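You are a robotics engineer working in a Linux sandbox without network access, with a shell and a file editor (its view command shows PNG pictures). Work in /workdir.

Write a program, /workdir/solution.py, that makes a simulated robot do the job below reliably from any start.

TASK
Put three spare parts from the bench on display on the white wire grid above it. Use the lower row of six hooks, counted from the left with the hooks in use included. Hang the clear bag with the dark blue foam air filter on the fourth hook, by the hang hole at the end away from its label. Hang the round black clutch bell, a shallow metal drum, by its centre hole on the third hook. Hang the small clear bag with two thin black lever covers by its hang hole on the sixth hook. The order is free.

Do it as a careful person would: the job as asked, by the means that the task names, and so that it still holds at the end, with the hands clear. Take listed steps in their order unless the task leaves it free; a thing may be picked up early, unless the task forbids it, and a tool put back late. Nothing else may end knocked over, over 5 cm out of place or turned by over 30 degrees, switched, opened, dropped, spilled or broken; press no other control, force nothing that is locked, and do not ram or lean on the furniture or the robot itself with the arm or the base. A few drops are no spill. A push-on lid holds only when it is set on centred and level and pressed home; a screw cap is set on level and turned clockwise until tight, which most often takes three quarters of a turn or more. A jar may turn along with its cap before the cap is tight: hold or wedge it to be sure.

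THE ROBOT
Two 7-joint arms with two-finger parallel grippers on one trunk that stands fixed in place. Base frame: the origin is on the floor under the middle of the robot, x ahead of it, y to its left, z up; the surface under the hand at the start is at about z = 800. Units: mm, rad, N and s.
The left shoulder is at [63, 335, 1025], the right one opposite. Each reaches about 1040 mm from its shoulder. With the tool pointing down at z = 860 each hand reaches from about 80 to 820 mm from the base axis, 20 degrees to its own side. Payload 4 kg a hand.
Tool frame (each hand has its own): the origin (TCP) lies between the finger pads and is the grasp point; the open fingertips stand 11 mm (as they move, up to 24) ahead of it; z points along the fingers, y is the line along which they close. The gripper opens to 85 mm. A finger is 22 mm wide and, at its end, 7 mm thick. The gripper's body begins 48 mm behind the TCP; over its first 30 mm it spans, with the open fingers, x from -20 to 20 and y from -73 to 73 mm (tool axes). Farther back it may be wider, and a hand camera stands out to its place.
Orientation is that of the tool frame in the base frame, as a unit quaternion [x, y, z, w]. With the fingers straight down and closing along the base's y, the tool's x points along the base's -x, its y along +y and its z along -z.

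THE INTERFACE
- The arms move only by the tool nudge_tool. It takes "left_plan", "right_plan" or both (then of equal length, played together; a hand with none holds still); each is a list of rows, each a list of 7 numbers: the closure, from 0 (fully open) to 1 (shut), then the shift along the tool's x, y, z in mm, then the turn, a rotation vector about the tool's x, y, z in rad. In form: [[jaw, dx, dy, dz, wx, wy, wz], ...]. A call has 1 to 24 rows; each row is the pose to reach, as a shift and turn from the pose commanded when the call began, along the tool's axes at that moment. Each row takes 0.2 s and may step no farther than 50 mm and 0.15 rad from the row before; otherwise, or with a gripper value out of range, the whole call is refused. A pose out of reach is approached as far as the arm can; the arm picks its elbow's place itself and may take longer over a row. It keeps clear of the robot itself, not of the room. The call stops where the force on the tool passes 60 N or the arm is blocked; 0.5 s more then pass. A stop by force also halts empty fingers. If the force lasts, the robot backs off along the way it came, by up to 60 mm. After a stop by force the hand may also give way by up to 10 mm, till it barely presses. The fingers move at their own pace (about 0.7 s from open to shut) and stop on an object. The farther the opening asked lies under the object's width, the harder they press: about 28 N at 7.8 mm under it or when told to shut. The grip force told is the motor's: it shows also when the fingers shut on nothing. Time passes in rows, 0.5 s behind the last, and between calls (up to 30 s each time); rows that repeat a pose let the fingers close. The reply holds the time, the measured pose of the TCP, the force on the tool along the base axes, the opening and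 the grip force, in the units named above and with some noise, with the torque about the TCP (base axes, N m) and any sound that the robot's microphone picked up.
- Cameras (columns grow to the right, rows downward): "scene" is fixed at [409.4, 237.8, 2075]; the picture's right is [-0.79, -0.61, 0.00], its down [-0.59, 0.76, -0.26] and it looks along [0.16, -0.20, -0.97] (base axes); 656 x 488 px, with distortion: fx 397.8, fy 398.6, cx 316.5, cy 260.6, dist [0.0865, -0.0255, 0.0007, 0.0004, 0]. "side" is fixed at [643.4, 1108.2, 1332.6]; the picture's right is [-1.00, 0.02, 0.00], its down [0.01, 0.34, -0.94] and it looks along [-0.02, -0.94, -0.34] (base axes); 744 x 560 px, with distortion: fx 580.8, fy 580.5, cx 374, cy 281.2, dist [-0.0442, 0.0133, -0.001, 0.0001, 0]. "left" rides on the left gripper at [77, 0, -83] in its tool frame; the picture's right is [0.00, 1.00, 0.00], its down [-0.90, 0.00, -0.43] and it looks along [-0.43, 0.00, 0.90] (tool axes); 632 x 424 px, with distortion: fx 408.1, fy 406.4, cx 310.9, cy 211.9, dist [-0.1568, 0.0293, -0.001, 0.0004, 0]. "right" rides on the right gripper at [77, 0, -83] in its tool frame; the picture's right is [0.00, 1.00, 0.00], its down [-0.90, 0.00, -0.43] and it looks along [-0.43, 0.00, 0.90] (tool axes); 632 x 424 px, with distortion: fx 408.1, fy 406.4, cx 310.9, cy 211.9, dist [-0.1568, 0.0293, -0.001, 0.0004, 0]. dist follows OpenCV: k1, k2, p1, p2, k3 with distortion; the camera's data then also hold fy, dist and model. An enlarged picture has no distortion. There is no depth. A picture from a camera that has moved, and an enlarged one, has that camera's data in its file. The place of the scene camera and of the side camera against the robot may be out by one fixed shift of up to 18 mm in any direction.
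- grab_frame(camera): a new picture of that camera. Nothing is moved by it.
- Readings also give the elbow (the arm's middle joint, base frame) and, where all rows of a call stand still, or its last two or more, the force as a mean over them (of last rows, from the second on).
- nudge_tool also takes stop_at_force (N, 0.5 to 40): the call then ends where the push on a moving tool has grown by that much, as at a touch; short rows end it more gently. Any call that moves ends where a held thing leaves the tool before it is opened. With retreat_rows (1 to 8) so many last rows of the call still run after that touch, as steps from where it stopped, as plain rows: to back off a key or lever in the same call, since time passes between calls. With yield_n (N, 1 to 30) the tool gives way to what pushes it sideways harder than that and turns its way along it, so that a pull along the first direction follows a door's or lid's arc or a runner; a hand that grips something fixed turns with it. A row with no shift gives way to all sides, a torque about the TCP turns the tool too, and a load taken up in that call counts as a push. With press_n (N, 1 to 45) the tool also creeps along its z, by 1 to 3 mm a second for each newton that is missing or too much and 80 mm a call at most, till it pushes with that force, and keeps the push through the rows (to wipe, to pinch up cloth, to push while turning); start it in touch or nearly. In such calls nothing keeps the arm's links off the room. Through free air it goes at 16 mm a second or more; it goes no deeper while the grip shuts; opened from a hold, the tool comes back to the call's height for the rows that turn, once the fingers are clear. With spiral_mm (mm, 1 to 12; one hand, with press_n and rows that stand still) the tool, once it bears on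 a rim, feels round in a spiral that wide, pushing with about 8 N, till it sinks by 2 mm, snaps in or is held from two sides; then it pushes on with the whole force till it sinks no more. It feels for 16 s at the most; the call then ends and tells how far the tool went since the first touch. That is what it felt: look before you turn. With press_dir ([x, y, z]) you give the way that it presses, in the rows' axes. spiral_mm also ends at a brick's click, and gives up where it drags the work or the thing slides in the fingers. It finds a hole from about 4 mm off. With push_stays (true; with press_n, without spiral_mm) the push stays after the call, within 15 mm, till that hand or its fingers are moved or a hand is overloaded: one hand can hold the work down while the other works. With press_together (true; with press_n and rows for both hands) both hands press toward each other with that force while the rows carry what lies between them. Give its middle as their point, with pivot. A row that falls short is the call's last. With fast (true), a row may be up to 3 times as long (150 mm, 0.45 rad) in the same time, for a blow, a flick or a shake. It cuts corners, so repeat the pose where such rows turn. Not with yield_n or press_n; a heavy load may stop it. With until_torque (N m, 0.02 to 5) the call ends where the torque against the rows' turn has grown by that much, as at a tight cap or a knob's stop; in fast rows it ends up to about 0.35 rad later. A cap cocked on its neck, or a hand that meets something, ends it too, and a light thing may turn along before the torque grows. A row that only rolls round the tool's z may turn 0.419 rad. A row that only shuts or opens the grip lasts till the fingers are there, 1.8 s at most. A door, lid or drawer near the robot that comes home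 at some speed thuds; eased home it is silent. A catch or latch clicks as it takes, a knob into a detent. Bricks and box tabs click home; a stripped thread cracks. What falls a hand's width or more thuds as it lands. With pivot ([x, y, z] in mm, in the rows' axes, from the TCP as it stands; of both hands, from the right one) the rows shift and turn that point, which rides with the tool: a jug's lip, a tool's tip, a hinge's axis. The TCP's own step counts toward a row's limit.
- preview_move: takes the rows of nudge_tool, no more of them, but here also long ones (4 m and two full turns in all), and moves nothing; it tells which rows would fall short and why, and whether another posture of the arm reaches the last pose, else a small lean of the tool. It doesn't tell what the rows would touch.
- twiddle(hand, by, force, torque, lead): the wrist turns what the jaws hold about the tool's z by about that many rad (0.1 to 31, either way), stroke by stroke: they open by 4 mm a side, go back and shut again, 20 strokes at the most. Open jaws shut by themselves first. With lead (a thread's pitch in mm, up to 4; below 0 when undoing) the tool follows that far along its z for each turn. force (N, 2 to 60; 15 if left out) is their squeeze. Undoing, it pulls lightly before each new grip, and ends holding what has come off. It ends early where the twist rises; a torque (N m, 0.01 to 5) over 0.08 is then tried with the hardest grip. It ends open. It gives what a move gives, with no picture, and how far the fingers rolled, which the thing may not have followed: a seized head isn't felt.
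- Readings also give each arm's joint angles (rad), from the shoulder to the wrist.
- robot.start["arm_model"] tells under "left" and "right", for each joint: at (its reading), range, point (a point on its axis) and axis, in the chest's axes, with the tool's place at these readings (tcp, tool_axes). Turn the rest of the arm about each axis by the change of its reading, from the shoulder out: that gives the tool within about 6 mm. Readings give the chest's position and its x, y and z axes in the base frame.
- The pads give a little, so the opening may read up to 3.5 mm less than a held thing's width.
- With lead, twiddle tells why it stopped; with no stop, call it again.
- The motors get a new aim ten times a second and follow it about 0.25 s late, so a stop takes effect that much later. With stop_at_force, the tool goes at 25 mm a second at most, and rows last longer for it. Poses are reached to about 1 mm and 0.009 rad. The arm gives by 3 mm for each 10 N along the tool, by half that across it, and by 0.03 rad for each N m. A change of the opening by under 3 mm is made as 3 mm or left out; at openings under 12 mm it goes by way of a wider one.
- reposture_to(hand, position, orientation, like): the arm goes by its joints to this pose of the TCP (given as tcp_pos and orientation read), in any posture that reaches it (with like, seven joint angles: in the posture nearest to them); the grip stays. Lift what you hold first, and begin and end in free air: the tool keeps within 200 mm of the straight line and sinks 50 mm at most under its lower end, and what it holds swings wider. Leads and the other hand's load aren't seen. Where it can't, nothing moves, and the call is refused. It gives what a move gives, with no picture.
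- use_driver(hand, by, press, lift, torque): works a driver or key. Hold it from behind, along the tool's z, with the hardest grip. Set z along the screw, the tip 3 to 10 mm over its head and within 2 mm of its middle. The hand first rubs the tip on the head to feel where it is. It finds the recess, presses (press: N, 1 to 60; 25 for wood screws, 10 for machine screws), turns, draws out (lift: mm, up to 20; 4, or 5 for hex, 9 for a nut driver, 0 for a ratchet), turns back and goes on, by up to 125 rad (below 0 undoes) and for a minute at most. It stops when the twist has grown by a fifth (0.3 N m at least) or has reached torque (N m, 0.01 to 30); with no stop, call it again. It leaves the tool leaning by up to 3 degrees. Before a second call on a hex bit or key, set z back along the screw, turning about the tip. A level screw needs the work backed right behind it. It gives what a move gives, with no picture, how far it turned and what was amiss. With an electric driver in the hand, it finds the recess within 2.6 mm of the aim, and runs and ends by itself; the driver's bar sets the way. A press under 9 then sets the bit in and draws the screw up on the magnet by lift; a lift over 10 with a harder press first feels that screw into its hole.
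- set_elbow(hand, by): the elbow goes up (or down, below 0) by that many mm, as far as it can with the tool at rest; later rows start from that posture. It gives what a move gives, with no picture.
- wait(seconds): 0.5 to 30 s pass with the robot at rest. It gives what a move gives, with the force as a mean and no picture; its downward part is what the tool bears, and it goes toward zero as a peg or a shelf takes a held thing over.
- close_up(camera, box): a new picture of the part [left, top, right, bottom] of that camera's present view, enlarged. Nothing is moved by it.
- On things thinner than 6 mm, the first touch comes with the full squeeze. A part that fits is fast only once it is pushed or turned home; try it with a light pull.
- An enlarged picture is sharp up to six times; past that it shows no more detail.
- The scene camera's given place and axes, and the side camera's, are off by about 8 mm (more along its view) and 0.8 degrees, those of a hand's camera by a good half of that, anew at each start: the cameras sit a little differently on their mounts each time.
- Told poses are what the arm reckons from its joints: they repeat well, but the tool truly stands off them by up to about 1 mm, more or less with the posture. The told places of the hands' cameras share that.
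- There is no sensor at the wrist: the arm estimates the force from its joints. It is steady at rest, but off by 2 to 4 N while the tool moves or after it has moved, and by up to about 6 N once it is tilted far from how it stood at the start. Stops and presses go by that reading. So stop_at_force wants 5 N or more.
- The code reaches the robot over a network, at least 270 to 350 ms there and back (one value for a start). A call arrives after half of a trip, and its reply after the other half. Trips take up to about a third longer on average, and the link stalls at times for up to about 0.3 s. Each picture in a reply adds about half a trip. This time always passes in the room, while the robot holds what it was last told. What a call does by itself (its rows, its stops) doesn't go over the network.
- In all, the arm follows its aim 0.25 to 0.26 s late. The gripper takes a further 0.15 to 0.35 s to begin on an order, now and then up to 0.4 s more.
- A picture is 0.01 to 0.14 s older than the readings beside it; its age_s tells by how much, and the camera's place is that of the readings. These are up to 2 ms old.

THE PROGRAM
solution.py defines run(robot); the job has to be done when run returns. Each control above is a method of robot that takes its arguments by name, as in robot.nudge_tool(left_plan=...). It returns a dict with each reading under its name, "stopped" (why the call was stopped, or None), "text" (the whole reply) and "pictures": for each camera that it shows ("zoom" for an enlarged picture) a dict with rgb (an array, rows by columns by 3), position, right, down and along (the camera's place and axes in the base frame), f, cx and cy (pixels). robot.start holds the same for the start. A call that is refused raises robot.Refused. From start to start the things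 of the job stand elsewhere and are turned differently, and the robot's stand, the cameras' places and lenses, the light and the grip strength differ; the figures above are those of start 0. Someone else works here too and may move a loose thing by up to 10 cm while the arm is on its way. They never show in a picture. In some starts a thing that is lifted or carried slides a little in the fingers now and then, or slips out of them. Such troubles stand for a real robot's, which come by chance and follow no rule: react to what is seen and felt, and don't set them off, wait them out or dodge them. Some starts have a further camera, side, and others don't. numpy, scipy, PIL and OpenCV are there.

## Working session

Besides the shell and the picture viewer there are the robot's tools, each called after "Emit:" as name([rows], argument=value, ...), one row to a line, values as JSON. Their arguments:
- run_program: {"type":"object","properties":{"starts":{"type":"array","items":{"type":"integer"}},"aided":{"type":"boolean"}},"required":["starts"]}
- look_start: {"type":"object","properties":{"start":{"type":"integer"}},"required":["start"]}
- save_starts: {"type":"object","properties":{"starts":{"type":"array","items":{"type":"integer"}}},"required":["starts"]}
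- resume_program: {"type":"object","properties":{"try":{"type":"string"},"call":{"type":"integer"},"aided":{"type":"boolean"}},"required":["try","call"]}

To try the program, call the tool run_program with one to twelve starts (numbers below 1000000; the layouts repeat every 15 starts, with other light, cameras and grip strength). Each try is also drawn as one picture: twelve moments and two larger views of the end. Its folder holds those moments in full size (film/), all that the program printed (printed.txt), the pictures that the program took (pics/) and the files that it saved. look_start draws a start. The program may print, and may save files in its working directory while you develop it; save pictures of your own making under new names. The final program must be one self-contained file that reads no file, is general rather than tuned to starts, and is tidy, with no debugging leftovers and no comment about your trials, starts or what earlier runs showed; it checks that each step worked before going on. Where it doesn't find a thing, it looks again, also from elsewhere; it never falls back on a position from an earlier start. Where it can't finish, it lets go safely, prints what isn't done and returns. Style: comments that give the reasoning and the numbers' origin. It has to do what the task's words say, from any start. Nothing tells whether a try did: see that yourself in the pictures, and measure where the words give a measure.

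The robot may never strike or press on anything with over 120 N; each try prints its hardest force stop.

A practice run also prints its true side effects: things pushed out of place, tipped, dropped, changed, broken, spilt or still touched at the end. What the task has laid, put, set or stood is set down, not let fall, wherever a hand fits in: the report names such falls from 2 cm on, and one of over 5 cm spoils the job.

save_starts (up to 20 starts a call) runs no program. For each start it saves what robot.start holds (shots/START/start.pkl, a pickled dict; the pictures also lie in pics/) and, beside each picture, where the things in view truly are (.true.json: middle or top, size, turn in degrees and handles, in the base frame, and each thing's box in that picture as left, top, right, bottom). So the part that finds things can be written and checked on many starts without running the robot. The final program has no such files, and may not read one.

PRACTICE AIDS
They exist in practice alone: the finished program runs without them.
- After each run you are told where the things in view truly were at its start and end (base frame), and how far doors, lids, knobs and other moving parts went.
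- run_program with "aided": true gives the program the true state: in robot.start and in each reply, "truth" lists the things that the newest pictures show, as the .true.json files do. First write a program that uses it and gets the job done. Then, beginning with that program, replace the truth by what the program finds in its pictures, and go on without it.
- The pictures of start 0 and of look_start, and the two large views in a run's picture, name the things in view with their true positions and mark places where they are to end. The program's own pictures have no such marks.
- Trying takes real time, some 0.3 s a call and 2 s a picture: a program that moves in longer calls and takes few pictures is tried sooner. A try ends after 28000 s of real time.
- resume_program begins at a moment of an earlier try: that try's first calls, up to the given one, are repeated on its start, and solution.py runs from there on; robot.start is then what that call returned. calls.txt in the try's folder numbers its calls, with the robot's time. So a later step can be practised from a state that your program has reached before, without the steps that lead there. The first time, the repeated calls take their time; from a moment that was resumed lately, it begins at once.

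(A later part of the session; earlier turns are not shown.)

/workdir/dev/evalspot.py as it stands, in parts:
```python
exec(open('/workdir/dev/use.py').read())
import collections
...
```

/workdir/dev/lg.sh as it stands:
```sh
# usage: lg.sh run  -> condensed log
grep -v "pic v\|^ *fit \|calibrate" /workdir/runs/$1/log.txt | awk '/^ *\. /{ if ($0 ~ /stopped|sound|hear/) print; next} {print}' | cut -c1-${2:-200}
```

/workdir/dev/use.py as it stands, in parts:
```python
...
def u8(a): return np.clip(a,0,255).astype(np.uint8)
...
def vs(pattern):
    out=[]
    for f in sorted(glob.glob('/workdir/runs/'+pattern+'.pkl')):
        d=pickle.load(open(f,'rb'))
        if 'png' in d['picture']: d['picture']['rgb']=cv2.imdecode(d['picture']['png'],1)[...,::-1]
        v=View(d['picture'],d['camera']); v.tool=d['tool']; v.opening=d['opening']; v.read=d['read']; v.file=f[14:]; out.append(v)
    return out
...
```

View /workdir/runs/027_start105/film.png

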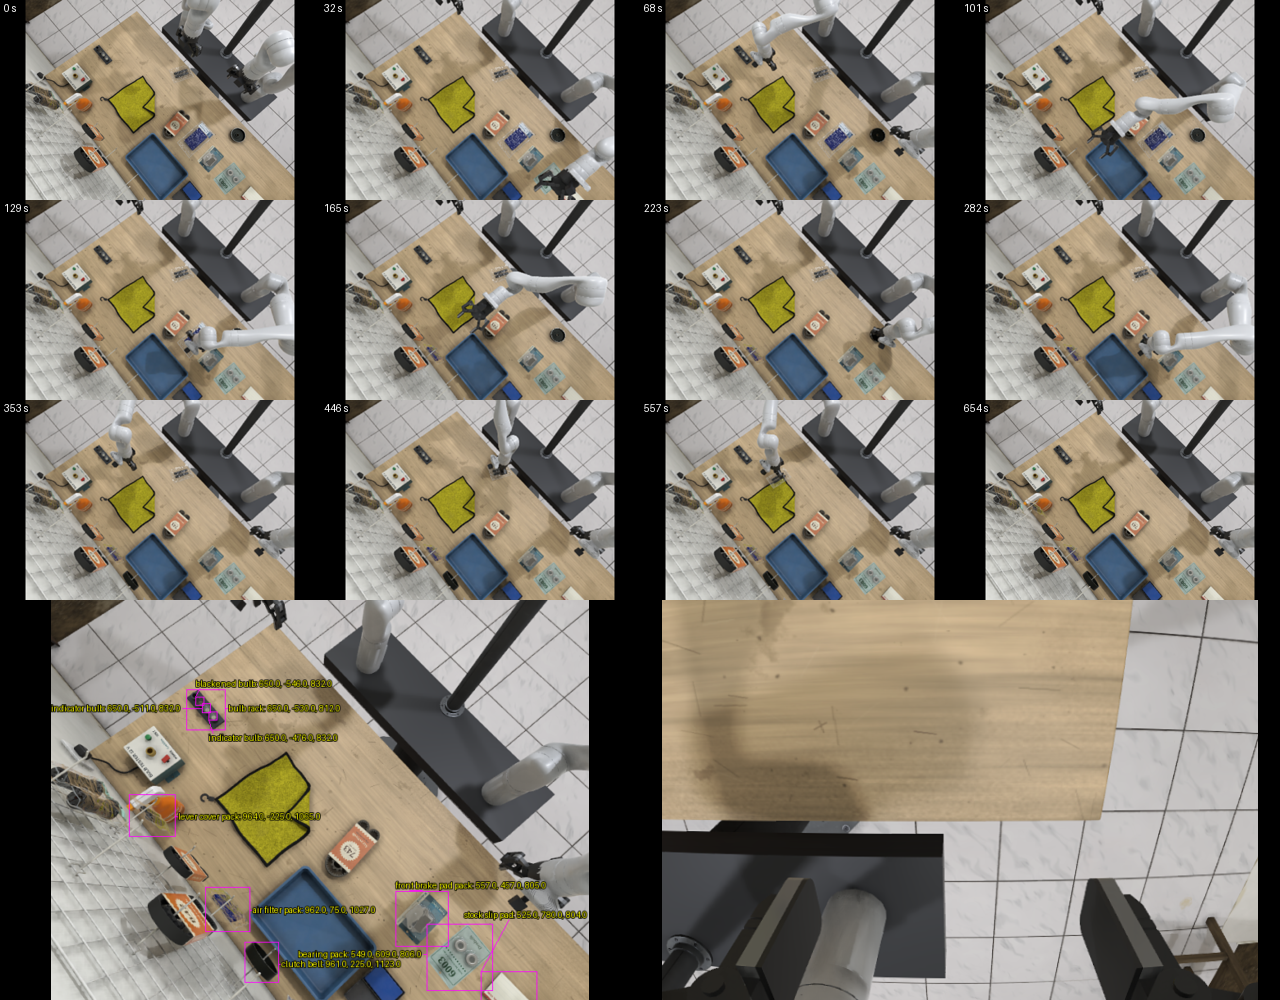

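Emit:
run_program(starts=[200,201,202,203,204,205,206,207,208,209,210,211], aided=true)

```text
start 200: the program ran to its end; ended at 372 s after 187 calls; force stops 0; side effects: none; picture: runs/028_start200/film.png
truly, at the start (base frame, mm): air filter pack middle [621.0, 330.0, 808.0], turned -90.0 degrees; fourth lower bench hook top [980.0, 75.0, 1130.0], turned -90.0 degrees; clutch bell middle [429.0, 431.0, 812.0], turned 124.0 degrees; third lower bench hook top [980.0, 225.0, 1130.0], turned -90.0 degrees; lever cover pack middle [400.0, -109.0, 808.0], turned -14.0 degrees; sixth lower bench hook top [980.0, -225.0, 1130.0], turned -90.0 degrees
truly, at the end (base frame, mm): air filter pack middle [966.0, 75.0, 1027.0], turned -90.0 degrees; fourth lower bench hook top [980.0, 75.0, 1130.0], turned -90.0 degrees; clutch bell middle [962.0, 225.0, 1123.0], turned 90.0 degrees; third lower bench hook top [980.0, 225.0, 1130.0], turned -90.0 degrees; lever cover pack middle [965.0, -225.0, 1065.0], turned -90.0 degrees; sixth lower bench hook top [980.0, -225.0, 1130.0], turned -90.0 degrees; indicator bulb middle [650.0, -476.0, 832.0], turned 180.0 degrees; indicator bulb middle [650.0, -511.0, 832.0], turned 180.0 degrees; blackened bulb middle [650.0, -546.0, 832.0], turned 180.0 degrees; front brake pad pack middle [632.0, 476.0, 805.0], turned -87.0 degrees; bulb rack middle [650.0, -530.0, 812.0], turned 180.0 degrees; bearing pack middle [624.0, 629.0, 806.0], turned -93.0 degrees
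truly, parts that move: plugs drawer slides from 0 (shut) to 330 (open) mm: 0 at the start, 0 to 0 on the way, 0 at the end; sundries drawer slides from 0 (shut) to 330 (open) mm: 0 at the start, 0 to 0 on the way, 0 at the end; tester power switch turns from -12 (shut) to 12 (open) degrees: -12 at the start, -12 to -12 on the way, -12 at the end; test button slides from 0 (shut) to 4 (open) mm: -0 at the start, -0 to -0 on the way, -0 at the end; degreaser spray bottle trigger turns from 0 (shut) to 20 (open) degrees: -0 at the start, -0 to -0 on the way, -0 at the end
the bag with the air filter: it no longer lay under the hand
the bag with the air filter: seen hanging on hook 4
the clutch bell: seen hanging on hook 3
the bag of lever covers: seen hanging on hook 6

start 201: the program ran to its end; ended at 393 s after 184 calls; force stops 0; side effects: none; picture: runs/028_start201/film.png
truly, at the start (base frame, mm): air filter pack middle [623.0, 260.0, 808.0], turned -90.0 degrees; fourth lower bench hook top [1030.0, 25.0, 1130.0], turned -90.0 degrees; clutch bell middle [486.0, 42.0, 812.0], turned -166.0 degrees; third lower bench hook top [1030.0, 175.0, 1130.0], turned -90.0 degrees; lever cover pack middle [421.0, -134.0, 808.0], turned 86.0 degrees; sixth lower bench hook top [1030.0, -275.0, 1130.0], turned -90.0 degrees
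truly, at the end (base frame, mm): air filter pack middle [1015.0, 25.0, 1027.0], turned -90.0 degrees; fourth lower bench hook top [1030.0, 25.0, 1130.0], turned -90.0 degrees; clutch bell middle [1011.0, 175.0, 1123.0], turned -89.0 degrees; third lower bench hook top [1030.0, 175.0, 1130.0], turned -90.0 degrees; lever cover pack middle [1015.0, -275.0, 1065.0], turned -90.0 degrees; sixth lower bench hook top [1030.0, -275.0, 1130.0], turned -90.0 degrees; front brake pad pack middle [634.0, 406.0, 805.0], turned -87.0 degrees; indicator bulb middle [700.0, -527.0, 832.0], turned 180.0 degrees; indicator bulb middle [700.0, -562.0, 832.0], turned 180.0 degrees; blackened bulb middle [700.0, -597.0, 832.0], turned 180.0 degrees; bulb rack middle [700.0, -580.0, 812.0], turned 180.0 degrees; sundries drawer middle [493.0, -382.0, 679.0], slid to 0.0 (shut 0.0, open 330.0)
truly, parts that move: sundries drawer slides from 0 (shut) to 330 (open) mm: 0 at the start, 0 to 0 on the way, 0 at the end; plugs drawer slides from 0 (shut) to 330 (open) mm: 0 at the start, 0 to 0 on the way, 0 at the end; brakes drawer slides from 0 (shut) to 330 (open) mm: 0 at the start, 0 to 0 on the way, 0 at the end; tester power switch turns from -12 (shut) to 12 (open) degrees: -12 at the start, -12 to -12 on the way, -12 at the end; degreaser spray bottle trigger turns from 0 (shut) to 20 (open) degrees: -0 at the start, -0 to -0 on the way, -0 at the end; test button slides from 0 (shut) to 4 (open) mm: -0 at the start, -0 to -0 on the way, -0 at the end
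the bag with the air filter: seen hanging on hook 4
the clutch bell: it no longer lay under the hand
the clutch bell: seen hanging on hook 3
the bag of lever covers: seen hanging on hook 6

start 202: the program ran to its end; ended at 360 s after 176 calls; force stops 0; side effects: none; picture: runs/028_start202/film.png
truly, at the start (base frame, mm): air filter pack middle [532.0, 310.0, 808.0], turned -90.0 degrees; fourth lower bench hook top [980.0, 75.0, 1130.0], turned -90.0 degrees; clutch bell middle [340.0, 463.0, 812.0], turned 45.0 degrees; third lower bench hook top [980.0, 225.0, 1130.0], turned -90.0 degrees; lever cover pack middle [350.0, -64.0, 808.0], turned -52.0 degrees; sixth lower bench hook top [980.0, -225.0, 1130.0], turned -90.0 degrees
truly, at the end (base frame, mm): air filter pack middle [964.0, 75.0, 1027.0], turned -90.0 degrees; fourth lower bench hook top [980.0, 75.0, 1130.0], turned -90.0 degrees; clutch bell middle [961.0, 225.0, 1123.0], turned 90.0 degrees; third lower bench hook top [980.0, 225.0, 1130.0], turned -90.0 degrees; lever cover pack middle [964.0, -225.0, 1065.0], turned -90.0 degrees; sixth lower bench hook top [980.0, -225.0, 1130.0], turned -90.0 degrees; front brake pad pack middle [543.0, 456.0, 805.0], turned -87.0 degrees; bearing pack middle [535.0, 609.0, 806.0], turned -93.0 degrees; indicator bulb middle [650.0, -476.0, 832.0], turned 180.0 degrees; indicator bulb middle [650.0, -511.0, 832.0], turned 180.0 degrees; blackened bulb middle [650.0, -546.0, 832.0], turned 180.0 degrees; bulb rack middle [650.0, -530.0, 812.0], turned 180.0 degrees
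truly, parts that move: plugs drawer slides from 0 (shut) to 330 (open) mm: 0 at the start, 0 to 0 on the way, 0 at the end; sundries drawer slides from 0 (shut) to 330 (open) mm: 0 at the start, 0 to 0 on the way, 0 at the end; tester power switch turns from -12 (shut) to 12 (open) degrees: -12 at the start, -12 to -12 on the way, -12 at the end; degreaser spray bottle trigger turns from 0 (shut) to 20 (open) degrees: -0 at the start, -0 to -0 on the way, -0 at the end; test button slides from 0 (shut) to 4 (open) mm: -0 at the start, -0 to -0 on the way, -0 at the end
the bag with the air filter: seen hanging on hook 4
the clutch bell: seen hanging on hook 3
the bag of lever covers: seen hanging on hook 6

start 203: the program ran to its end; ended at 424 s after 194 calls; force stops 0; side effects: none; picture: runs/028_start203/film.png
truly, at the start (base frame, mm): air filter pack middle [520.0, 360.0, 808.0], turned -90.0 degrees; fourth lower bench hook top [980.0, 125.0, 1130.0], turned -90.0 degrees; clutch bell middle [312.0, 379.0, 812.0], turned 71.0 degrees; third lower bench hook top [980.0, 275.0, 1130.0], turned -90.0 degrees; lever cover pack middle [430.0, 44.0, 808.0], turned 169.0 degrees; sixth lower bench hook top [980.0, -175.0, 1130.0], turned -90.0 degrees
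truly, at the end (base frame, mm): air filter pack middle [965.0, 125.0, 1027.0], turned -90.0 degrees; fourth lower bench hook top [980.0, 125.0, 1130.0], turned -90.0 degrees; clutch bell middle [961.0, 274.0, 1123.0], turned 89.0 degrees; third lower bench hook top [980.0, 275.0, 1130.0], turned -90.0 degrees; lever cover pack middle [965.0, -175.0, 1065.0], turned -90.0 degrees; sixth lower bench hook top [980.0, -175.0, 1130.0], turned -90.0 degrees; front brake pad pack middle [531.0, 506.0, 805.0], turned -87.0 degrees; bearing pack middle [523.0, 659.0, 806.0], turned -93.0 degrees; blackened bulb middle [650.0, -496.0, 832.0], turned 180.0 degrees; indicator bulb middle [650.0, -461.0, 832.0], turned 180.0 degrees; indicator bulb middle [650.0, -426.0, 832.0], turned 180.0 degrees; bulb rack middle [650.0, -480.0, 812.0], turned 180.0 degrees; 743 drive belt pack middle [561.0, 211.0, 811.0], turned -83.0 degrees
truly, parts that move: plugs drawer slides from 0 (shut) to 330 (open) mm: 0 at the start, 0 to 0 on the way, 0 at the end; sundries drawer slides from 0 (shut) to 330 (open) mm: 0 at the start, 0 to 0 on the way, 0 at the end; tester power switch turns from -12 (shut) to 12 (open) degrees: -12 at the start, -12 to -12 on the way, -12 at the end; test button slides from 0 (shut) to 4 (open) mm: -0 at the start, -0 to -0 on the way, -0 at the end; degreaser spray bottle trigger turns from 0 (shut) to 20 (open) degrees: -0 at the start, -0 to -0 on the way, -0 at the end
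the bag with the air filter: seen hanging on hook 4
the clutch bell: it slid toward the fingertips
the clutch bell: seen hanging on hook 3
the bag of lever covers: seen hanging on hook 6

start 204: the program ran to its end; ended at 457 s after 222 calls; force stops 0; side effects: none; picture: runs/028_start204/film.png
truly, at the start (base frame, mm): air filter pack middle [526.0, 260.0, 808.0], turned -90.0 degrees; fourth lower bench hook top [980.0, 25.0, 1130.0], turned -90.0 degrees; clutch bell middle [380.0, 32.0, 812.0], turned 164.0 degrees; third lower bench hook top [980.0, 175.0, 1130.0], turned -90.0 degrees; lever cover pack middle [316.0, -174.0, 808.0], turned 169.0 degrees; sixth lower bench hook top [980.0, -275.0, 1130.0], turned -90.0 degrees; 743 drive belt pack middle [567.0, 111.0, 811.0], turned -83.0 degrees
truly, at the end (base frame, mm): air filter pack middle [963.0, 25.0, 1027.0], turned -90.0 degrees; fourth lower bench hook top [980.0, 25.0, 1130.0], turned -90.0 degrees; clutch bell middle [962.0, 175.0, 1123.0], turned -90.0 degrees; third lower bench hook top [980.0, 175.0, 1130.0], turned -90.0 degrees; lever cover pack middle [964.0, -275.0, 1065.0], turned -90.0 degrees; sixth lower bench hook top [980.0, -275.0, 1130.0], turned -90.0 degrees; bearing pack middle [529.0, 559.0, 806.0], turned -93.0 degrees; front brake pad pack middle [537.0, 406.0, 805.0], turned -87.0 degrees; indicator bulb middle [650.0, -526.0, 832.0], turned 180.0 degrees; indicator bulb middle [650.0, -561.0, 832.0], turned 180.0 degrees; blackened bulb middle [650.0, -596.0, 832.0], turned 180.0 degrees; stock slip pad middle [505.0, 730.0, 804.0], turned -87.0 degrees; bulb rack middle [650.0, -580.0, 812.0], turned 180.0 degrees
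truly, parts that move: sundries drawer slides from 0 (shut) to 330 (open) mm: 0 at the start, 0 to 0 on the way, 0 at the end; plugs drawer slides from 0 (shut) to 330 (open) mm: 0 at the start, 0 to 0 on the way, 0 at the end; brakes drawer slides from 0 (shut) to 330 (open) mm: 0 at the start, 0 to 0 on the way, 0 at the end; tester power switch turns from -12 (shut) to 12 (open) degrees: -12 at the start, -12 to -12 on the way, -12 at the end; degreaser spray bottle trigger turns from 0 (shut) to 20 (open) degrees: -0 at the start, -0 to -0 on the way, -0 at the end; test button slides from 0 (shut) to 4 (open) mm: -0 at the start, -0 to -0 on the way, -0 at the end
the bag with the air filter: it no longer lay under the hand
the bag with the air filter: seen hanging on hook 4
the clutch bell: it was not in the fingers
the clutch bell: it was not in the fingers
the clutch bell: seen hanging on hook 3
the bag of lever covers: seen hanging on hook 6

start 205: the program ran to its end; ended at 530 s after 262 calls; force stops 0; side effects: none; picture: runs/028_start205/film.png
truly, at the start (base frame, mm): air filter pack middle [521.0, 260.0, 808.0], turned -90.0 degrees; fourth lower bench hook top [980.0, 25.0, 1130.0], turned -90.0 degrees; clutch bell middle [329.0, 297.0, 812.0], turned -92.0 degrees; third lower bench hook top [980.0, 175.0, 1130.0], turned -90.0 degrees; lever cover pack middle [297.0, -284.0, 808.0], turned -13.0 degrees; sixth lower bench hook top [980.0, -275.0, 1130.0], turned -90.0 degrees; 743 drive belt pack middle [562.0, 111.0, 811.0], turned -83.0 degrees
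truly, at the end (base frame, mm): air filter pack middle [966.0, 25.0, 1027.0], turned -90.0 degrees; fourth lower bench hook top [980.0, 25.0, 1130.0], turned -90.0 degrees; clutch bell middle [962.0, 174.0, 1123.0], turned -90.0 degrees; third lower bench hook top [980.0, 175.0, 1130.0], turned -90.0 degrees; lever cover pack middle [965.0, -275.0, 1065.0], turned -90.0 degrees; sixth lower bench hook top [980.0, -275.0, 1130.0], turned -90.0 degrees; bearing pack middle [524.0, 559.0, 806.0], turned -93.0 degrees; front brake pad pack middle [532.0, 406.0, 805.0], turned -87.0 degrees; indicator bulb middle [650.0, -526.0, 832.0], turned 180.0 degrees; indicator bulb middle [650.0, -561.0, 832.0], turned 180.0 degrees; blackened bulb middle [650.0, -596.0, 832.0], turned 180.0 degrees; stock slip pad middle [500.0, 730.0, 804.0], turned -87.0 degrees; bulb rack middle [650.0, -580.0, 812.0], turned 180.0 degrees
truly, parts that move: sundries drawer slides from 0 (shut) to 330 (open) mm: 0 at the start, 0 to 0 on the way, 0 at the end; plugs drawer slides from 0 (shut) to 330 (open) mm: 0 at the start, 0 to 0 on the way, 0 at the end; brakes drawer slides from 0 (shut) to 330 (open) mm: 0 at the start, 0 to 0 on the way, 0 at the end; tester power switch turns from -12 (shut) to 12 (open) degrees: -12 at the start, -12 to -12 on the way, -12 at the end; degreaser spray bottle trigger turns from 0 (shut) to 20 (open) degrees: -0 at the start, -0 to -0 on the way, -0 at the end; test button slides from 0 (shut) to 4 (open) mm: -0 at the start, -0 to -0 on the way, -0 at the end
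the bag with the air filter: seen hanging on hook 4
the clutch bell: seen hanging on hook 3
the bag of lever covers: it slid toward the fingertips
the bag of lever covers: it was not in the fingers
the bag of lever covers: it slid toward the fingertips
the bag of lever covers: it slid toward the fingertips
the bag of lever covers: seen hanging on hook 6

start 206: the program ran to its end; ended at 377 s after 178 calls; force stops 0; side effects: none; picture: runs/028_start206/film.png
truly, at the start (base frame, mm): air filter pack middle [524.0, 310.0, 808.0], turned -90.0 degrees; fourth lower bench hook top [980.0, 75.0, 1130.0], turned -90.0 degrees; clutch bell middle [317.0, 320.0, 812.0], turned -47.0 degrees; third lower bench hook top [980.0, 225.0, 1130.0], turned -90.0 degrees; lever cover pack middle [353.0, 116.0, 808.0], turned -33.0 degrees; sixth lower bench hook top [980.0, -225.0, 1130.0], turned -90.0 degrees
truly, at the end (base frame, mm): air filter pack middle [962.0, 75.0, 1027.0], turned -90.0 degrees; fourth lower bench hook top [980.0, 75.0, 1130.0], turned -90.0 degrees; clutch bell middle [962.0, 224.0, 1123.0], turned -90.0 degrees; third lower bench hook top [980.0, 225.0, 1130.0], turned -90.0 degrees; lever cover pack middle [965.0, -225.0, 1065.0], turned -90.0 degrees; sixth lower bench hook top [980.0, -225.0, 1130.0], turned -90.0 degrees; front brake pad pack middle [535.0, 456.0, 805.0], turned -87.0 degrees; bearing pack middle [527.0, 609.0, 806.0], turned -93.0 degrees; indicator bulb middle [650.0, -476.0, 832.0], turned 180.0 degrees; indicator bulb middle [650.0, -511.0, 832.0], turned 180.0 degrees; blackened bulb middle [650.0, -546.0, 832.0], turned 180.0 degrees; bulb rack middle [650.0, -530.0, 812.0], turned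 180.0 degrees; stock slip pad middle [503.0, 780.0, 804.0], turned -87.0 degrees
truly, parts that move: plugs drawer slides from 0 (shut) to 330 (open) mm: 0 at the start, 0 to 0 on the way, 0 at the end; sundries drawer slides from 0 (shut) to 330 (open) mm: 0 at the start, 0 to 0 on the way, 0 at the end; tester power switch turns from -12 (shut) to 12 (open) degrees: -12 at the start, -12 to -12 on the way, -12 at the end; degreaser spray bottle trigger turns from 0 (shut) to 20 (open) degrees: -0 at the start, -0 to -0 on the way, -0 at the end; test button slides from 0 (shut) to 4 (open) mm: -0 at the start, -0 to -0 on the way, -0 at the end
the bag with the air filter: seen hanging on hook 4
the clutch bell: seen hanging on hook 3
the bag of lever covers: seen hanging on hook 6

start 207: the program ran to its end; ended at 466 s after 237 calls; force stops 0; side effects: yellow cloth hook was pushed out of place; picture: runs/028_start207/film.png
truly, at the start (base frame, mm): air filter pack middle [531.0, 360.0, 808.0], turned -90.0 degrees; fourth lower bench hook top [980.0, 125.0, 1130.0], turned -90.0 degrees; clutch bell middle [379.0, 152.0, 812.0], turned -83.0 degrees; third lower bench hook top [980.0, 275.0, 1130.0], turned -90.0 degrees; lever cover pack middle [436.0, -46.0, 808.0], turned -15.0 degrees; sixth lower bench hook top [980.0, -175.0, 1130.0], turned -90.0 degrees
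truly, at the end (base frame, mm): air filter pack middle [965.0, 125.0, 1027.0], turned -90.0 degrees; fourth lower bench hook top [980.0, 125.0, 1130.0], turned -90.0 degrees; clutch bell middle [963.0, 275.0, 1123.0], turned -90.0 degrees; third lower bench hook top [980.0, 275.0, 1130.0], turned -90.0 degrees; lever cover pack middle [964.0, -175.0, 1065.0], turned -90.0 degrees; sixth lower bench hook top [980.0, -175.0, 1130.0], turned -90.0 degrees; front brake pad pack middle [542.0, 506.0, 805.0], turned -87.0 degrees; bearing pack middle [534.0, 659.0, 806.0], turned -93.0 degrees; blackened bulb middle [650.0, -496.0, 832.0], turned 180.0 degrees; indicator bulb middle [650.0, -461.0, 832.0], turned 180.0 degrees; indicator bulb middle [650.0, -426.0, 832.0], turned 180.0 degrees; bulb rack middle [650.0, -480.0, 812.0], turned 180.0 degrees; 743 drive belt pack middle [572.0, 211.0, 811.0], turned -83.0 degrees
truly, parts that move: plugs drawer slides from 0 (shut) to 330 (open) mm: 0 at the start, 0 to 0 on the way, 0 at the end; sundries drawer slides from 0 (shut) to 330 (open) mm: 0 at the start, 0 to 0 on the way, 0 at the end; tester power switch turns from -12 (shut) to 12 (open) degrees: -12 at the start, -12 to -12 on the way, -12 at the end; test button slides from 0 (shut) to 4 (open) mm: -0 at the start, -0 to -0 on the way, -0 at the end; degreaser spray bottle trigger turns from 0 (shut) to 20 (open) degrees: -0 at the start, -0 to -0 on the way, -0 at the end; brakes drawer slides from 0 (shut) to 330 (open) mm: 0 at the start, 0 to 0 on the way, 0 at the end
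the bag with the air filter: seen hanging on hook 4
the clutch bell: seen hanging on hook 3
the bag of lever covers: it was not in the fingers
the bag of lever covers: it did not get to the grid
the bag of lever covers: it has to be fetched back first
the bag of lever covers: seen hanging on hook 6

start 208: the program ran to its end; ended at 368 s after 183 calls; force stops 0; side effects: none; picture: runs/028_start208/film.png
truly, at the start (base frame, mm): air filter pack middle [583.0, 310.0, 808.0], turned -90.0 degrees; fourth lower bench hook top [980.0, 75.0, 1130.0], turned -90.0 degrees; clutch bell middle [312.0, 451.0, 812.0], turned 71.0 degrees; third lower bench hook top [980.0, 225.0, 1130.0], turned -90.0 degrees; lever cover pack middle [356.0, -67.0, 808.0], turned -15.0 degrees; sixth lower bench hook top [980.0, -225.0, 1130.0], turned -90.0 degrees
truly, at the end (base frame, mm): air filter pack middle [965.0, 75.0, 1027.0], turned -90.0 degrees; fourth lower bench hook top [980.0, 75.0, 1130.0], turned -90.0 degrees; clutch bell middle [962.0, 225.0, 1123.0], turned 90.0 degrees; third lower bench hook top [980.0, 225.0, 1130.0], turned -90.0 degrees; lever cover pack middle [965.0, -225.0, 1065.0], turned -90.0 degrees; sixth lower bench hook top [980.0, -225.0, 1130.0], turned -90.0 degrees; front brake pad pack middle [594.0, 456.0, 805.0], turned -87.0 degrees; indicator bulb middle [650.0, -476.0, 832.0], turned 180.0 degrees; bearing pack middle [586.0, 609.0, 806.0], turned -93.0 degrees; indicator bulb middle [650.0, -511.0, 832.0], turned 180.0 degrees; blackened bulb middle [650.0, -546.0, 832.0], turned 180.0 degrees; bulb rack middle [650.0, -530.0, 812.0], turned 180.0 degrees
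truly, parts that move: plugs drawer slides from 0 (shut) to 330 (open) mm: 0 at the start, 0 to 0 on the way, 0 at the end; sundries drawer slides from 0 (shut) to 330 (open) mm: 0 at the start, 0 to 0 on the way, 0 at the end; tester power switch turns from -12 (shut) to 12 (open) degrees: -12 at the start, -12 to -12 on the way, -12 at the end; test button slides from 0 (shut) to 4 (open) mm: -0 at the start, -0 to -0 on the way, -0 at the end; degreaser spray bottle trigger turns from 0 (shut) to 20 (open) degrees: -0 at the start, -0 to -0 on the way, -0 at the end
the bag with the air filter: seen hanging on hook 4
the clutch bell: seen hanging on hook 3
the bag of lever covers: seen hanging on hook 6

start 209: the program ran to its end; ended at 569 s after 275 calls; force stops 0; side effects: none; picture: runs/028_start209/film.png
truly, at the start (base frame, mm): air filter pack middle [523.0, 310.0, 808.0], turned -90.0 degrees; fourth lower bench hook top [980.0, 75.0, 1130.0], turned -90.0 degrees; clutch bell middle [308.0, 345.0, 812.0], turned -110.0 degrees; third lower bench hook top [980.0, 225.0, 1130.0], turned -90.0 degrees; lever cover pack middle [434.0, -38.0, 808.0], turned 109.0 degrees; sixth lower bench hook top [980.0, -225.0, 1130.0], turned -90.0 degrees
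truly, at the end (base frame, mm): air filter pack middle [963.0, 75.0, 1027.0], turned -90.0 degrees; fourth lower bench hook top [980.0, 75.0, 1130.0], turned -90.0 degrees; clutch bell middle [960.0, 225.0, 1123.0], turned -90.0 degrees; third lower bench hook top [980.0, 225.0, 1130.0], turned -90.0 degrees; lever cover pack middle [964.0, -225.0, 1065.0], turned -90.0 degrees; sixth lower bench hook top [980.0, -225.0, 1130.0], turned -90.0 degrees; front brake pad pack middle [534.0, 456.0, 805.0], turned -87.0 degrees; bearing pack middle [526.0, 609.0, 806.0], turned -93.0 degrees; indicator bulb middle [650.0, -476.0, 832.0], turned 180.0 degrees; indicator bulb middle [650.0, -511.0, 832.0], turned 180.0 degrees; blackened bulb middle [650.0, -546.0, 832.0], turned 180.0 degrees; bulb rack middle [650.0, -530.0, 812.0], turned 180.0 degrees; stock slip pad middle [502.0, 780.0, 804.0], turned -87.0 degrees
truly, parts that move: plugs drawer slides from 0 (shut) to 330 (open) mm: 0 at the start, 0 to 0 on the way, 0 at the end; sundries drawer slides from 0 (shut) to 330 (open) mm: 0 at the start, 0 to 0 on the way, 0 at the end; tester power switch turns from -12 (shut) to 12 (open) degrees: -12 at the start, -12 to -12 on the way, -12 at the end; degreaser spray bottle trigger turns from 0 (shut) to 20 (open) degrees: -0 at the start, -0 to -0 on the way, -0 at the end; test button slides from 0 (shut) to 4 (open) mm: -0 at the start, -0 to -0 on the way, -0 at the end
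the bag with the air filter: it no longer lay under the hand
the bag with the air filter: it slid toward the fingertips
the bag with the air filter: seen hanging on hook 4
the clutch bell: seen hanging on hook 3
the bag of lever covers: it was not in the fingers
the bag of lever covers: it did not get to the grid
the bag of lever covers: it has to be fetched back first
the bag of lever covers: seen hanging on hook 6

start 210: the program ran to its end; ended at 441 s after 207 calls; force stops 0; side effects: none; picture: runs/028_start210/film.png
truly, at the start (base frame, mm): air filter pack middle [546.0, 310.0, 808.0], turned -90.0 degrees; fourth lower bench hook top [980.0, 75.0, 1130.0], turned -90.0 degrees; clutch bell middle [331.0, 458.0, 812.0], turned 50.0 degrees; third lower bench hook top [980.0, 225.0, 1130.0], turned -90.0 degrees; lever cover pack middle [322.0, -79.0, 808.0], turned -111.0 degrees; sixth lower bench hook top [980.0, -225.0, 1130.0], turned -90.0 degrees
truly, at the end (base frame, mm): air filter pack middle [964.0, 75.0, 1027.0], turned -90.0 degrees; fourth lower bench hook top [980.0, 75.0, 1130.0], turned -90.0 degrees; clutch bell middle [961.0, 225.0, 1123.0], turned 90.0 degrees; third lower bench hook top [980.0, 225.0, 1130.0], turned -90.0 degrees; lever cover pack middle [964.0, -225.0, 1065.0], turned -90.0 degrees; sixth lower bench hook top [980.0, -225.0, 1130.0], turned -90.0 degrees; front brake pad pack middle [557.0, 456.0, 805.0], turned -87.0 degrees; bearing pack middle [549.0, 609.0, 806.0], turned -93.0 degrees; indicator bulb middle [650.0, -476.0, 832.0], turned 180.0 degrees; indicator bulb middle [650.0, -511.0, 832.0], turned 180.0 degrees; blackened bulb middle [650.0, -546.0, 832.0], turned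 180.0 degrees; bulb rack middle [650.0, -530.0, 812.0], turned 180.0 degrees; stock slip pad middle [525.0, 780.0, 804.0], turned -87.0 degrees
truly, parts that move: plugs drawer slides from 0 (shut) to 330 (open) mm: 0 at the start, 0 to 0 on the way, 0 at the end; sundries drawer slides from 0 (shut) to 330 (open) mm: 0 at the start, 0 to 0 on the way, 0 at the end; tester power switch turns from -12 (shut) to 12 (open) degrees: -12 at the start, -12 to -12 on the way, -12 at the end; degreaser spray bottle trigger turns from 0 (shut) to 20 (open) degrees: -0 at the start, -0 to -0 on the way, -0 at the end; test button slides from 0 (shut) to 4 (open) mm: -0 at the start, -0 to -0 on the way, -0 at the end; brakes drawer slides from 0 (shut) to 330 (open) mm: 0 at the start, 0 to 0 on the way, 0 at the end
the bag with the air filter: seen hanging on hook 4
the clutch bell: it no longer lay under the hand
the clutch bell: it was not in the fingers
the clutch bell: seen hanging on hook 3
the bag of lever covers: seen hanging on hook 6

start 211: the program ran to its end; ended at 393 s after 186 calls; force stops 0; side effects: none; picture: runs/028_start211/film.png
truly, at the start (base frame, mm): air filter pack middle [498.0, 310.0, 808.0], turned -90.0 degrees; fourth lower bench hook top [980.0, 75.0, 1130.0], turned -90.0 degrees; clutch bell middle [315.0, 276.0, 812.0], turned -17.0 degrees; third lower bench hook top [980.0, 225.0, 1130.0], turned -90.0 degrees; lever cover pack middle [426.0, 17.0, 808.0], turned -96.0 degrees; sixth lower bench hook top [980.0, -225.0, 1130.0], turned -90.0 degrees; 743 drive belt pack middle [539.0, 161.0, 811.0], turned -83.0 degrees
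truly, at the end (base frame, mm): air filter pack middle [965.0, 75.0, 1027.0], turned -90.0 degrees; fourth lower bench hook top [980.0, 75.0, 1130.0], turned -90.0 degrees; clutch bell middle [962.0, 225.0, 1123.0], turned 90.0 degrees; third lower bench hook top [980.0, 225.0, 1130.0], turned -90.0 degrees; lever cover pack middle [965.0, -225.0, 1065.0], turned -90.0 degrees; sixth lower bench hook top [980.0, -225.0, 1130.0], turned -90.0 degrees; front brake pad pack middle [509.0, 456.0, 805.0], turned -87.0 degrees; bearing pack middle [501.0, 609.0, 806.0], turned -93.0 degrees; indicator bulb middle [650.0, -476.0, 832.0], turned 180.0 degrees; indicator bulb middle [650.0, -511.0, 832.0], turned 180.0 degrees; blackened bulb middle [650.0, -546.0, 832.0], turned 180.0 degrees; bulb rack middle [650.0, -530.0, 812.0], turned 180.0 degrees
truly, parts that move: plugs drawer slides from 0 (shut) to 330 (open) mm: 0 at the start, 0 to 0 on the way, 0 at the end; sundries drawer slides from 0 (shut) to 330 (open) mm: 0 at the start, 0 to 0 on the way, 0 at the end; tester power switch turns from -12 (shut) to 12 (open) degrees: -12 at the start, -12 to -12 on the way, -12 at the end; degreaser spray bottle trigger turns from 0 (shut) to 20 (open) degrees: -0 at the start, -0 to -0 on the way, -0 at the end; test button slides from 0 (shut) to 4 (open) mm: -0 at the start, -0 to -0 on the way, -0 at the end
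the bag with the air filter: seen hanging on hook 4
the clutch bell: it no longer lay under the hand
the clutch bell: seen hanging on hook 3
the bag of lever covers: seen hanging on hook 6
```

```bash
cd /workdir; python3 dev/stats.py '028_*'; sh dev/lg.sh 028_start207 230 | awk '/Bell|= display/{c++} {print}' | tail -42
```

```text
start200 F h0.95 s0.86 q0.38 F6 [-28.3 13.7] 0.7/12 moved | B h0.96 s0.95 q0.44 F6 [ 3.9 16.4] 2.2/21  | C h0.84 s0.91 q0.67 F5 [-0.3 23.4] 0.7/12 
start201 F h0.87 s0.93 q0.47 F7 [-28.1 14.2] 0.3/12  | B h0.9 s0.94 q0.5 F9 [ 4. 16.8] 1.4/21 moved | C h0.9 s0.95 q0.61 F8 [-0.2 23.6] 0.6/11 
start202 F h0.91 s0.93 q0.4 F7 [-27.6 14.2] 0.5/12  | B h0.92 s0.93 q0.45 F7 [ 4. 17.] 2.0/21  | C h0.88 s0.96 q0.66 F3 [ 0.3 23.8] 0.3/12 
start203 F h0.96 s0.89 q0.3 F4 [-28.5 13.9][-28.7 18.3] 0.4/11  | B h0.96 s0.95 q0.35 F5 [ 4. 20.8][ 3.8 16.7] 1.2/20  | C h0.91 s0.85 q0.73 F4 [-0.2 23.6] 0.7/12 
start204 F h0.84 s0.92 q0.43 F6 [-28.5 13.9][-28.3 15.6][-32.2 16.5] 0.6/11 moved | B h0.92 s0.93 q0.46 F5 [ 3.5 16.4] 1.1/21 DROP[378. 35. 903.] DROP[378. 36. 903.] | C h0.78 s0.94 q0.55 F4 [-0.2 23.6] 0.5/12 
start205 F h0.65 s0.92 q0.46 F5 [-28. 14.][-31.8 16.4] 1.1/12  | B h0.93 s0.94 q0.5 F5 [ 4.3 16.9] 1.4/20  | C h0.92 s0.87 q0.66 F4 [-0.1 23.4][-0.1 27.5][ 0.1 23.5][-0.1 27.3][ 0.4 23.4] 0.5/12 DROP[ 442. -279. 942.]
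start206 F h0.92 s0.88 q0.38 F4 [-28.4 13.6][-28.7 15.3] 0.7/12  | B h0.95 s0.95 q0.44 F4 [ 3.9 16.1] 1.6/21  | C h0.92 s0.88 q0.66 F5 [-0.5 23.6] 1.0/12 
start207 F h0.93 s0.89 q0.32 F6 [-27.8 13.7][-27.7 15.4] 0.5/12  | B h0.93 s0.91 q0.37 F5 [ 4.2 16.1] 1.5/21  | C h0.88 s0.84 q0.72 F5 [-0.4 23.5] 0.2/11 DROP[ 577. -294. 929.] DROP[ 725. -240. 1011.]
start208 F h0.91 s0.89 q0.41 F5 [-27.1 14.1] 0.2/12  | B h0.93 s0.95 q0.45 F5 [ 3.7 16.7] 2.3/20  | C h0.94 s0.92 q0.66 F5 [-0.4 23.5] 0.9/12 
start209 F h0.97 s0.92 q0.39 F14 [-24.2 31.2][-28.  13.9][-34.7 16.3][-38.5 17.1] 0.4/12 moved DROP[605. 279. 840.] | B h0.96 s0.96 q0.43 F9 [ 4. 16.5][ 2.9 16.5] 1.4/21  | C h0.92 s0.89 q0.57 F10 [-0.2 23.7] 0.6/12 DROP[ 578. -300. 928.] DROP[ 774. -250. 1038.]
start210 F h0.92 s0.91 q0.38 F3 [-28.2 13.7][-30.4 15.6] 0.3/12  | B h0.98 s0.93 q0.43 F5 [ 4.8 16. ][ 3.1 17.1][ 0.9 18.2] 0.5/21 moved DROP[309. 407. 895.] | C h0.9 s0.85 q0.67 F5 [ 0.2 23.7] 0.3/12 
start211 F h0.97 s0.88 q0.38 F7 [-28.4 13.6] 0.5/12  | B h0.96 s0.97 q0.44 F7 [ 4.5 16.3] 1.8/21 moved | C h0.88 s0.91 q0.67 F4 [-0.2 23.6] 0.6/12 
 = pick [ 0.  -0.  23.2][180.   0.   0.] TRUE [587.0, -271.0, 882.0] yaw 0.0 tilt 0 cpu 0.2
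  = see_in_hand [-0.8 -0.  23.6] hole [59.8  0.  23.3] turn [ 0.2 -0.2 -0. ] TRUE in hand [-0.4  0.6 23.7] tilt 0
  = see_in_hand [-0.8 -0.  23.6] hole [59.8  0.  23.4] turn [ 0.2 -0.2 -0. ] TRUE in hand [-0.5 -0.3 23.9] tilt 0
 = carry None TRUE [580.0, -310.0, 906.0] yaw 0.0 tilt 0 cpu 0.4
   . r t 355.4 [ 859.1 -175.6 1086.4] e [-134.   -64.8  -75.1] F [-1.3, 0.5, -1.9] w 2.0 q -0.39 0.70 -1.01 1.58 1.32 0.77 -1.14 stopped in row 7 (right hand): the held thing left the tool; the commanded  ['heard: thud']
   EXC thread Trouble('it did not get to the grid')
  EXC hang Trouble('it did not get to the grid')
 = let_go None TRUE [822.0, -234.0, 811.0] yaw -50.0 tilt 3 cpu 0.0
  = spot ([ 823.2 -234.7  811.2][  0.9   2.7 -49.7], 0.882) TRUE [822.0, -234.0, 811.0] yaw -50.0 tilt 3 cpu 0.7
 = search [ 823.2 -234.7  811.2][  0.9   2.7 -49.7] TRUE [822.0, -234.0, 811.0] yaw -50.0 tilt 3 cpu 0.7
  = choose_grasp [-0.1  0.  24.1][171.7   0.   54.1] TRUE [822.0, -234.0, 811.0] yaw -50.0 tilt 3 cpu 0.0
  = spot ([ 822.1 -234.4  811. ][  1.6   3.  -49.5], 0.872) TRUE [822.0, -234.0, 811.0] yaw -50.0 tilt 3 cpu 1.8
 = hover_over [ 822.1 -234.4  811. ][  1.6   3.  -49.5] TRUE [822.0, -234.0, 811.0] yaw -50.0 tilt 3 cpu 1.8
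 = choose_grasp [-0.1  0.  24.2][173.9   0.   46.6] TRUE [822.0, -234.0, 811.0] yaw -50.0 tilt 3 cpu 0.0
  = still_there [ 822.  -234.2  810.6][  1.8   2.5 -49.7] TRUE [822.0, -234.0, 811.0] yaw -50.0 tilt 3 cpu 0.1
  . r t 380.7 [ 822.2 -234.6  820.8] e [ 1.  -0.4 11.3] F [1.0, 0.3, 0.5] w 52.1 q 0.19 1.23 -0.41 0.60 0.87 1.24 -1.42 stopped in row 5 (right hand): the force on the tool changed by as much as  
  = still_there [ 822.4 -234.4  807.6][  0.    0.  -49.9] TRUE [822.0, -234.0, 808.0] yaw -50.0 tilt 1 cpu 0.1
 = pick [-12.9  -0.   22.6][173.9   0.   46.6] TRUE [823.0, -234.0, 882.0] yaw -50.0 tilt 1 cpu 0.2
  . r t 401.0 [ 587.3 -269.9  840.6] e [ 0.4 -0.1  4.1] F [1.9, 0.1, -0.6] w 39.9 q -0.41 0.99 -1.05 1.46 0.89 1.21 -0.76 stopped in row 20 (right hand): the force on the tool changed by as much as 
 = let_go None TRUE [575.0, -272.0, 808.0] yaw -1.0 tilt 0 cpu 0.0
  = spot ([ 575.3 -272.8  810.1][-0.2 -1.9 -0.7], 0.906) TRUE [575.0, -272.0, 808.0] yaw -1.0 tilt 0 cpu 2.5
 = search [ 575.3 -272.8  810.1][-0.2 -1.9 -0.7] TRUE [575.0, -272.0, 808.0] yaw -1.0 tilt 0 cpu 2.5
  = choose_grasp [ 0.   0.  21.4][180.   0.   0.] TRUE [575.0, -272.0, 808.0] yaw -1.0 tilt 0 cpu 0.0
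  = spot ([ 574.8 -272.4  808.2][-0.6 -1.3 -0.6], 0.914) TRUE [575.0, -272.0, 808.0] yaw -1.0 tilt 0 cpu 0.6
 = hover_over [ 574.8 -272.4  808.2][ 0.   0.  -0.6] TRUE [575.0, -272.0, 808.0] yaw -1.0 tilt 0 cpu 0.6
 = choose_grasp [ 0.   0.  21.4][180.   0.   0.] TRUE [575.0, -272.0, 808.0] yaw -1.0 tilt 0 cpu 0.0
  = still_there [ 574.4 -272.1  807.5][ 0.   0.  -0.6] TRUE [575.0, -272.0, 808.0] yaw -1.0 tilt 0 cpu 0.1
  . r t 425.0 [ 574.4 -272.1  814.9] e [ 0.2  0.4 14.1] F [0.5, -1.0, 1.5] w 52.5 q -0.41 0.96 -0.98 1.53 0.86 1.13 -0.78 stopped in row 5 (right hand): the force on the tool changed by as much as  
  = still_there [ 574.5 -272.1  807.6][ 0.   0.  -0.7] TRUE [575.0, -272.0, 808.0] yaw -1.0 tilt 0 cpu 0.1
 = pick [ 0.  -0.  23.2][180.   0.   0.] TRUE [575.0, -273.0, 882.0] yaw -1.0 tilt 0 cpu 0.2
  = see_in_hand [-0.4 -0.  23.5] hole [60.2 -0.1 23.5] turn [-0.  -0.   0.1] TRUE in hand [-0.1  0.2 23.1] tilt 0
  = see_in_hand [-0.4 -0.  23.5] hole [60.2 -0.1 23.5] turn [-0.1 -0.   0.1] TRUE in hand [-0.5 -0.5 22.9] tilt 0
 = carry None TRUE [580.0, -310.0, 907.0] yaw 0.0 tilt 0 cpu 0.4
   = see_in_hand [-0.5  0.  23.6] hole [60.1 -0.1 23.6] turn [-0.2 -0.   0.1] TRUE in hand [ 0.4 -0.4 23.3] tilt 80
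   = see_in_hand [-0.5  0.  23.6] hole [60.1 -0.1 23.6] turn [-0.2 -0.   0.1] TRUE in hand [ 0.4 -0.  23.8] tilt 80
   = see_in_hand [-0.5  0.  23.6] hole [60.1 -0.1 23.6] turn [-0.2  0.   0.1] TRUE in hand [-0.3  0.1 23.6] tilt 80
   = wire_in_hole (0.193, 11.3) TRUE [919.0, -176.0, 1069.0] yaw 0.0 tilt 80 cpu 0.0
  = thread ([ 929.9 -175.6 1127.9], [-0.5  0.  23.6][179.8  -0.2   0. ]) TRUE [919.0, -176.0, 1069.0] yaw 0.0 tilt 80 cpu 0.7
 = hang None TRUE [964.0, -175.0, 1065.0] yaw 0.0 tilt 90 cpu 0.7
  = wire_in_hole (2.8, 44) TRUE [964.0, -175.0, 1065.0] yaw 0.0 tilt 90 cpu 0.0
 = hangs True TRUE [964.0, -175.0, 1065.0] yaw 0.0 tilt 90 cpu 0.1
= display None TRUE [964.0, -175.0, 1065.0] yaw 0.0 tilt 90 cpu 15.5
```

```bash
cd /workdir; cat > /tmp/a.py <<'E'
exec(open('/workdir/dev/use.py').read())
V=[v for v in vs('028_start207/v*Covers*') if 'dist' in v.picture]
print([v.file[13:] for v in V])
sel=[v for v in V if 'spot' in v.file or 'still' in v.file]
sel=sel[4:5]+sel[8:13]
ims=[cv2.putText(u8(v.rgb).copy(),v.file[13:],(5,15),0,.5,(255,0,0)) for v in sel]
im=np.vstack([np.hstack(ims[i:i+2]) for i in (0,2,4)])
cv2.imwrite('/tmp/a.png',im[...,::-1])
E
python3 /tmp/a.py
```

```text
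['v053_Covers_spot.pkl', 'v055_Covers_spot.pkl', 'v057_Covers_spot.pkl', 'v059_Covers_still_there.pkl', 'v060_Covers_still_there.pkl', 'v061_Covers_look_in_hand.pkl', 'v062_Covers_look_in_hand.pkl', 'v063_Covers_spot.pkl', 'v065_Covers_spot.pkl', 'v067_Covers_still_there.pkl', 'v068_Covers_still_there.pkl', 'v069_Covers_look_in_hand.pkl', 'v070_Covers_look_in_hand.pkl', 'v071_Covers_spot.pkl', 'v073_Covers_spot.pkl', 'v075_Covers_still_there.pkl', 'v076_Covers_still_there.pkl', 'v077_Covers_spot.pkl', 'v079_Covers_spot.pkl', 'v081_Covers_still_there.pkl', 'v082_Covers_still_there.pkl', 'v083_Covers_look_in_hand.pkl', 'v084_Covers_look_in_hand.pkl', 'v085_Covers_look_in_hand.pkl', 'v086_Covers_look_in_hand.pkl', 'v087_Covers_look_in_hand.pkl', 'v088_Covers_hangs.pkl']
```

View /tmp/a.png

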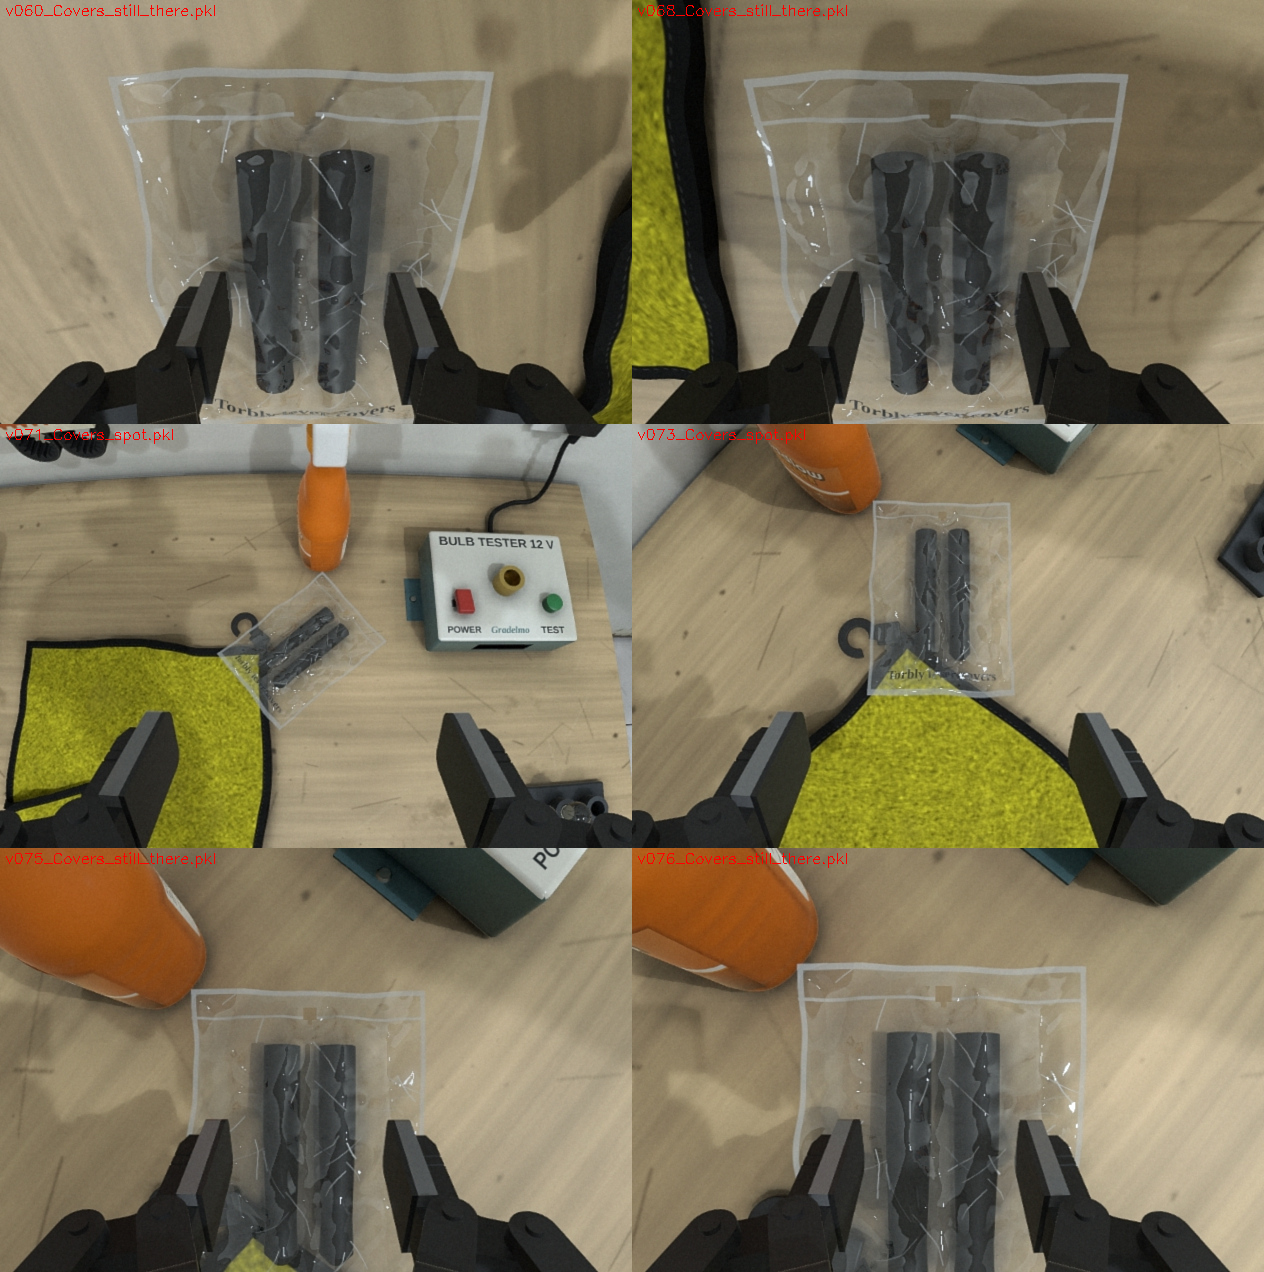

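```bash
cd /workdir; cat > /tmp/a.py <<'E'
exec(open('/workdir/dev/use.py').read())
import PIL.Image
ims=[]
for f in sorted(glob.glob('runs/028_start207/film/*')): print(f)
V=[vs('028_start207/v0%d*'%k)[0] for k in (53,63,77,79)]
ims=[cv2.putText(u8(v.rgb).copy(),v.file[13:],(5,15),0,.5,(255,0,0)) for v in V]
im=np.vstack([np.hstack(ims[i:i+2]) for i in (0,2)])
cv2.imwrite('/tmp/a.png',im[...,::-1])
E
python3 /tmp/a.py
```

```text
runs/028_start207/film/00_0s.png
runs/028_start207/film/01_25s.png
runs/028_start207/film/02_60s.png
runs/028_start207/film/03_89s.png
runs/028_start207/film/04_112s.png
runs/028_start207/film/05_133s.png
runs/028_start207/film/06_173s.png
runs/028_start207/film/07_211s.png
runs/028_start207/film/08_268s.png
runs/028_start207/film/09_321s.png
runs/028_start207/film/10_401s.png
runs/028_start207/film/11_466s.png
```

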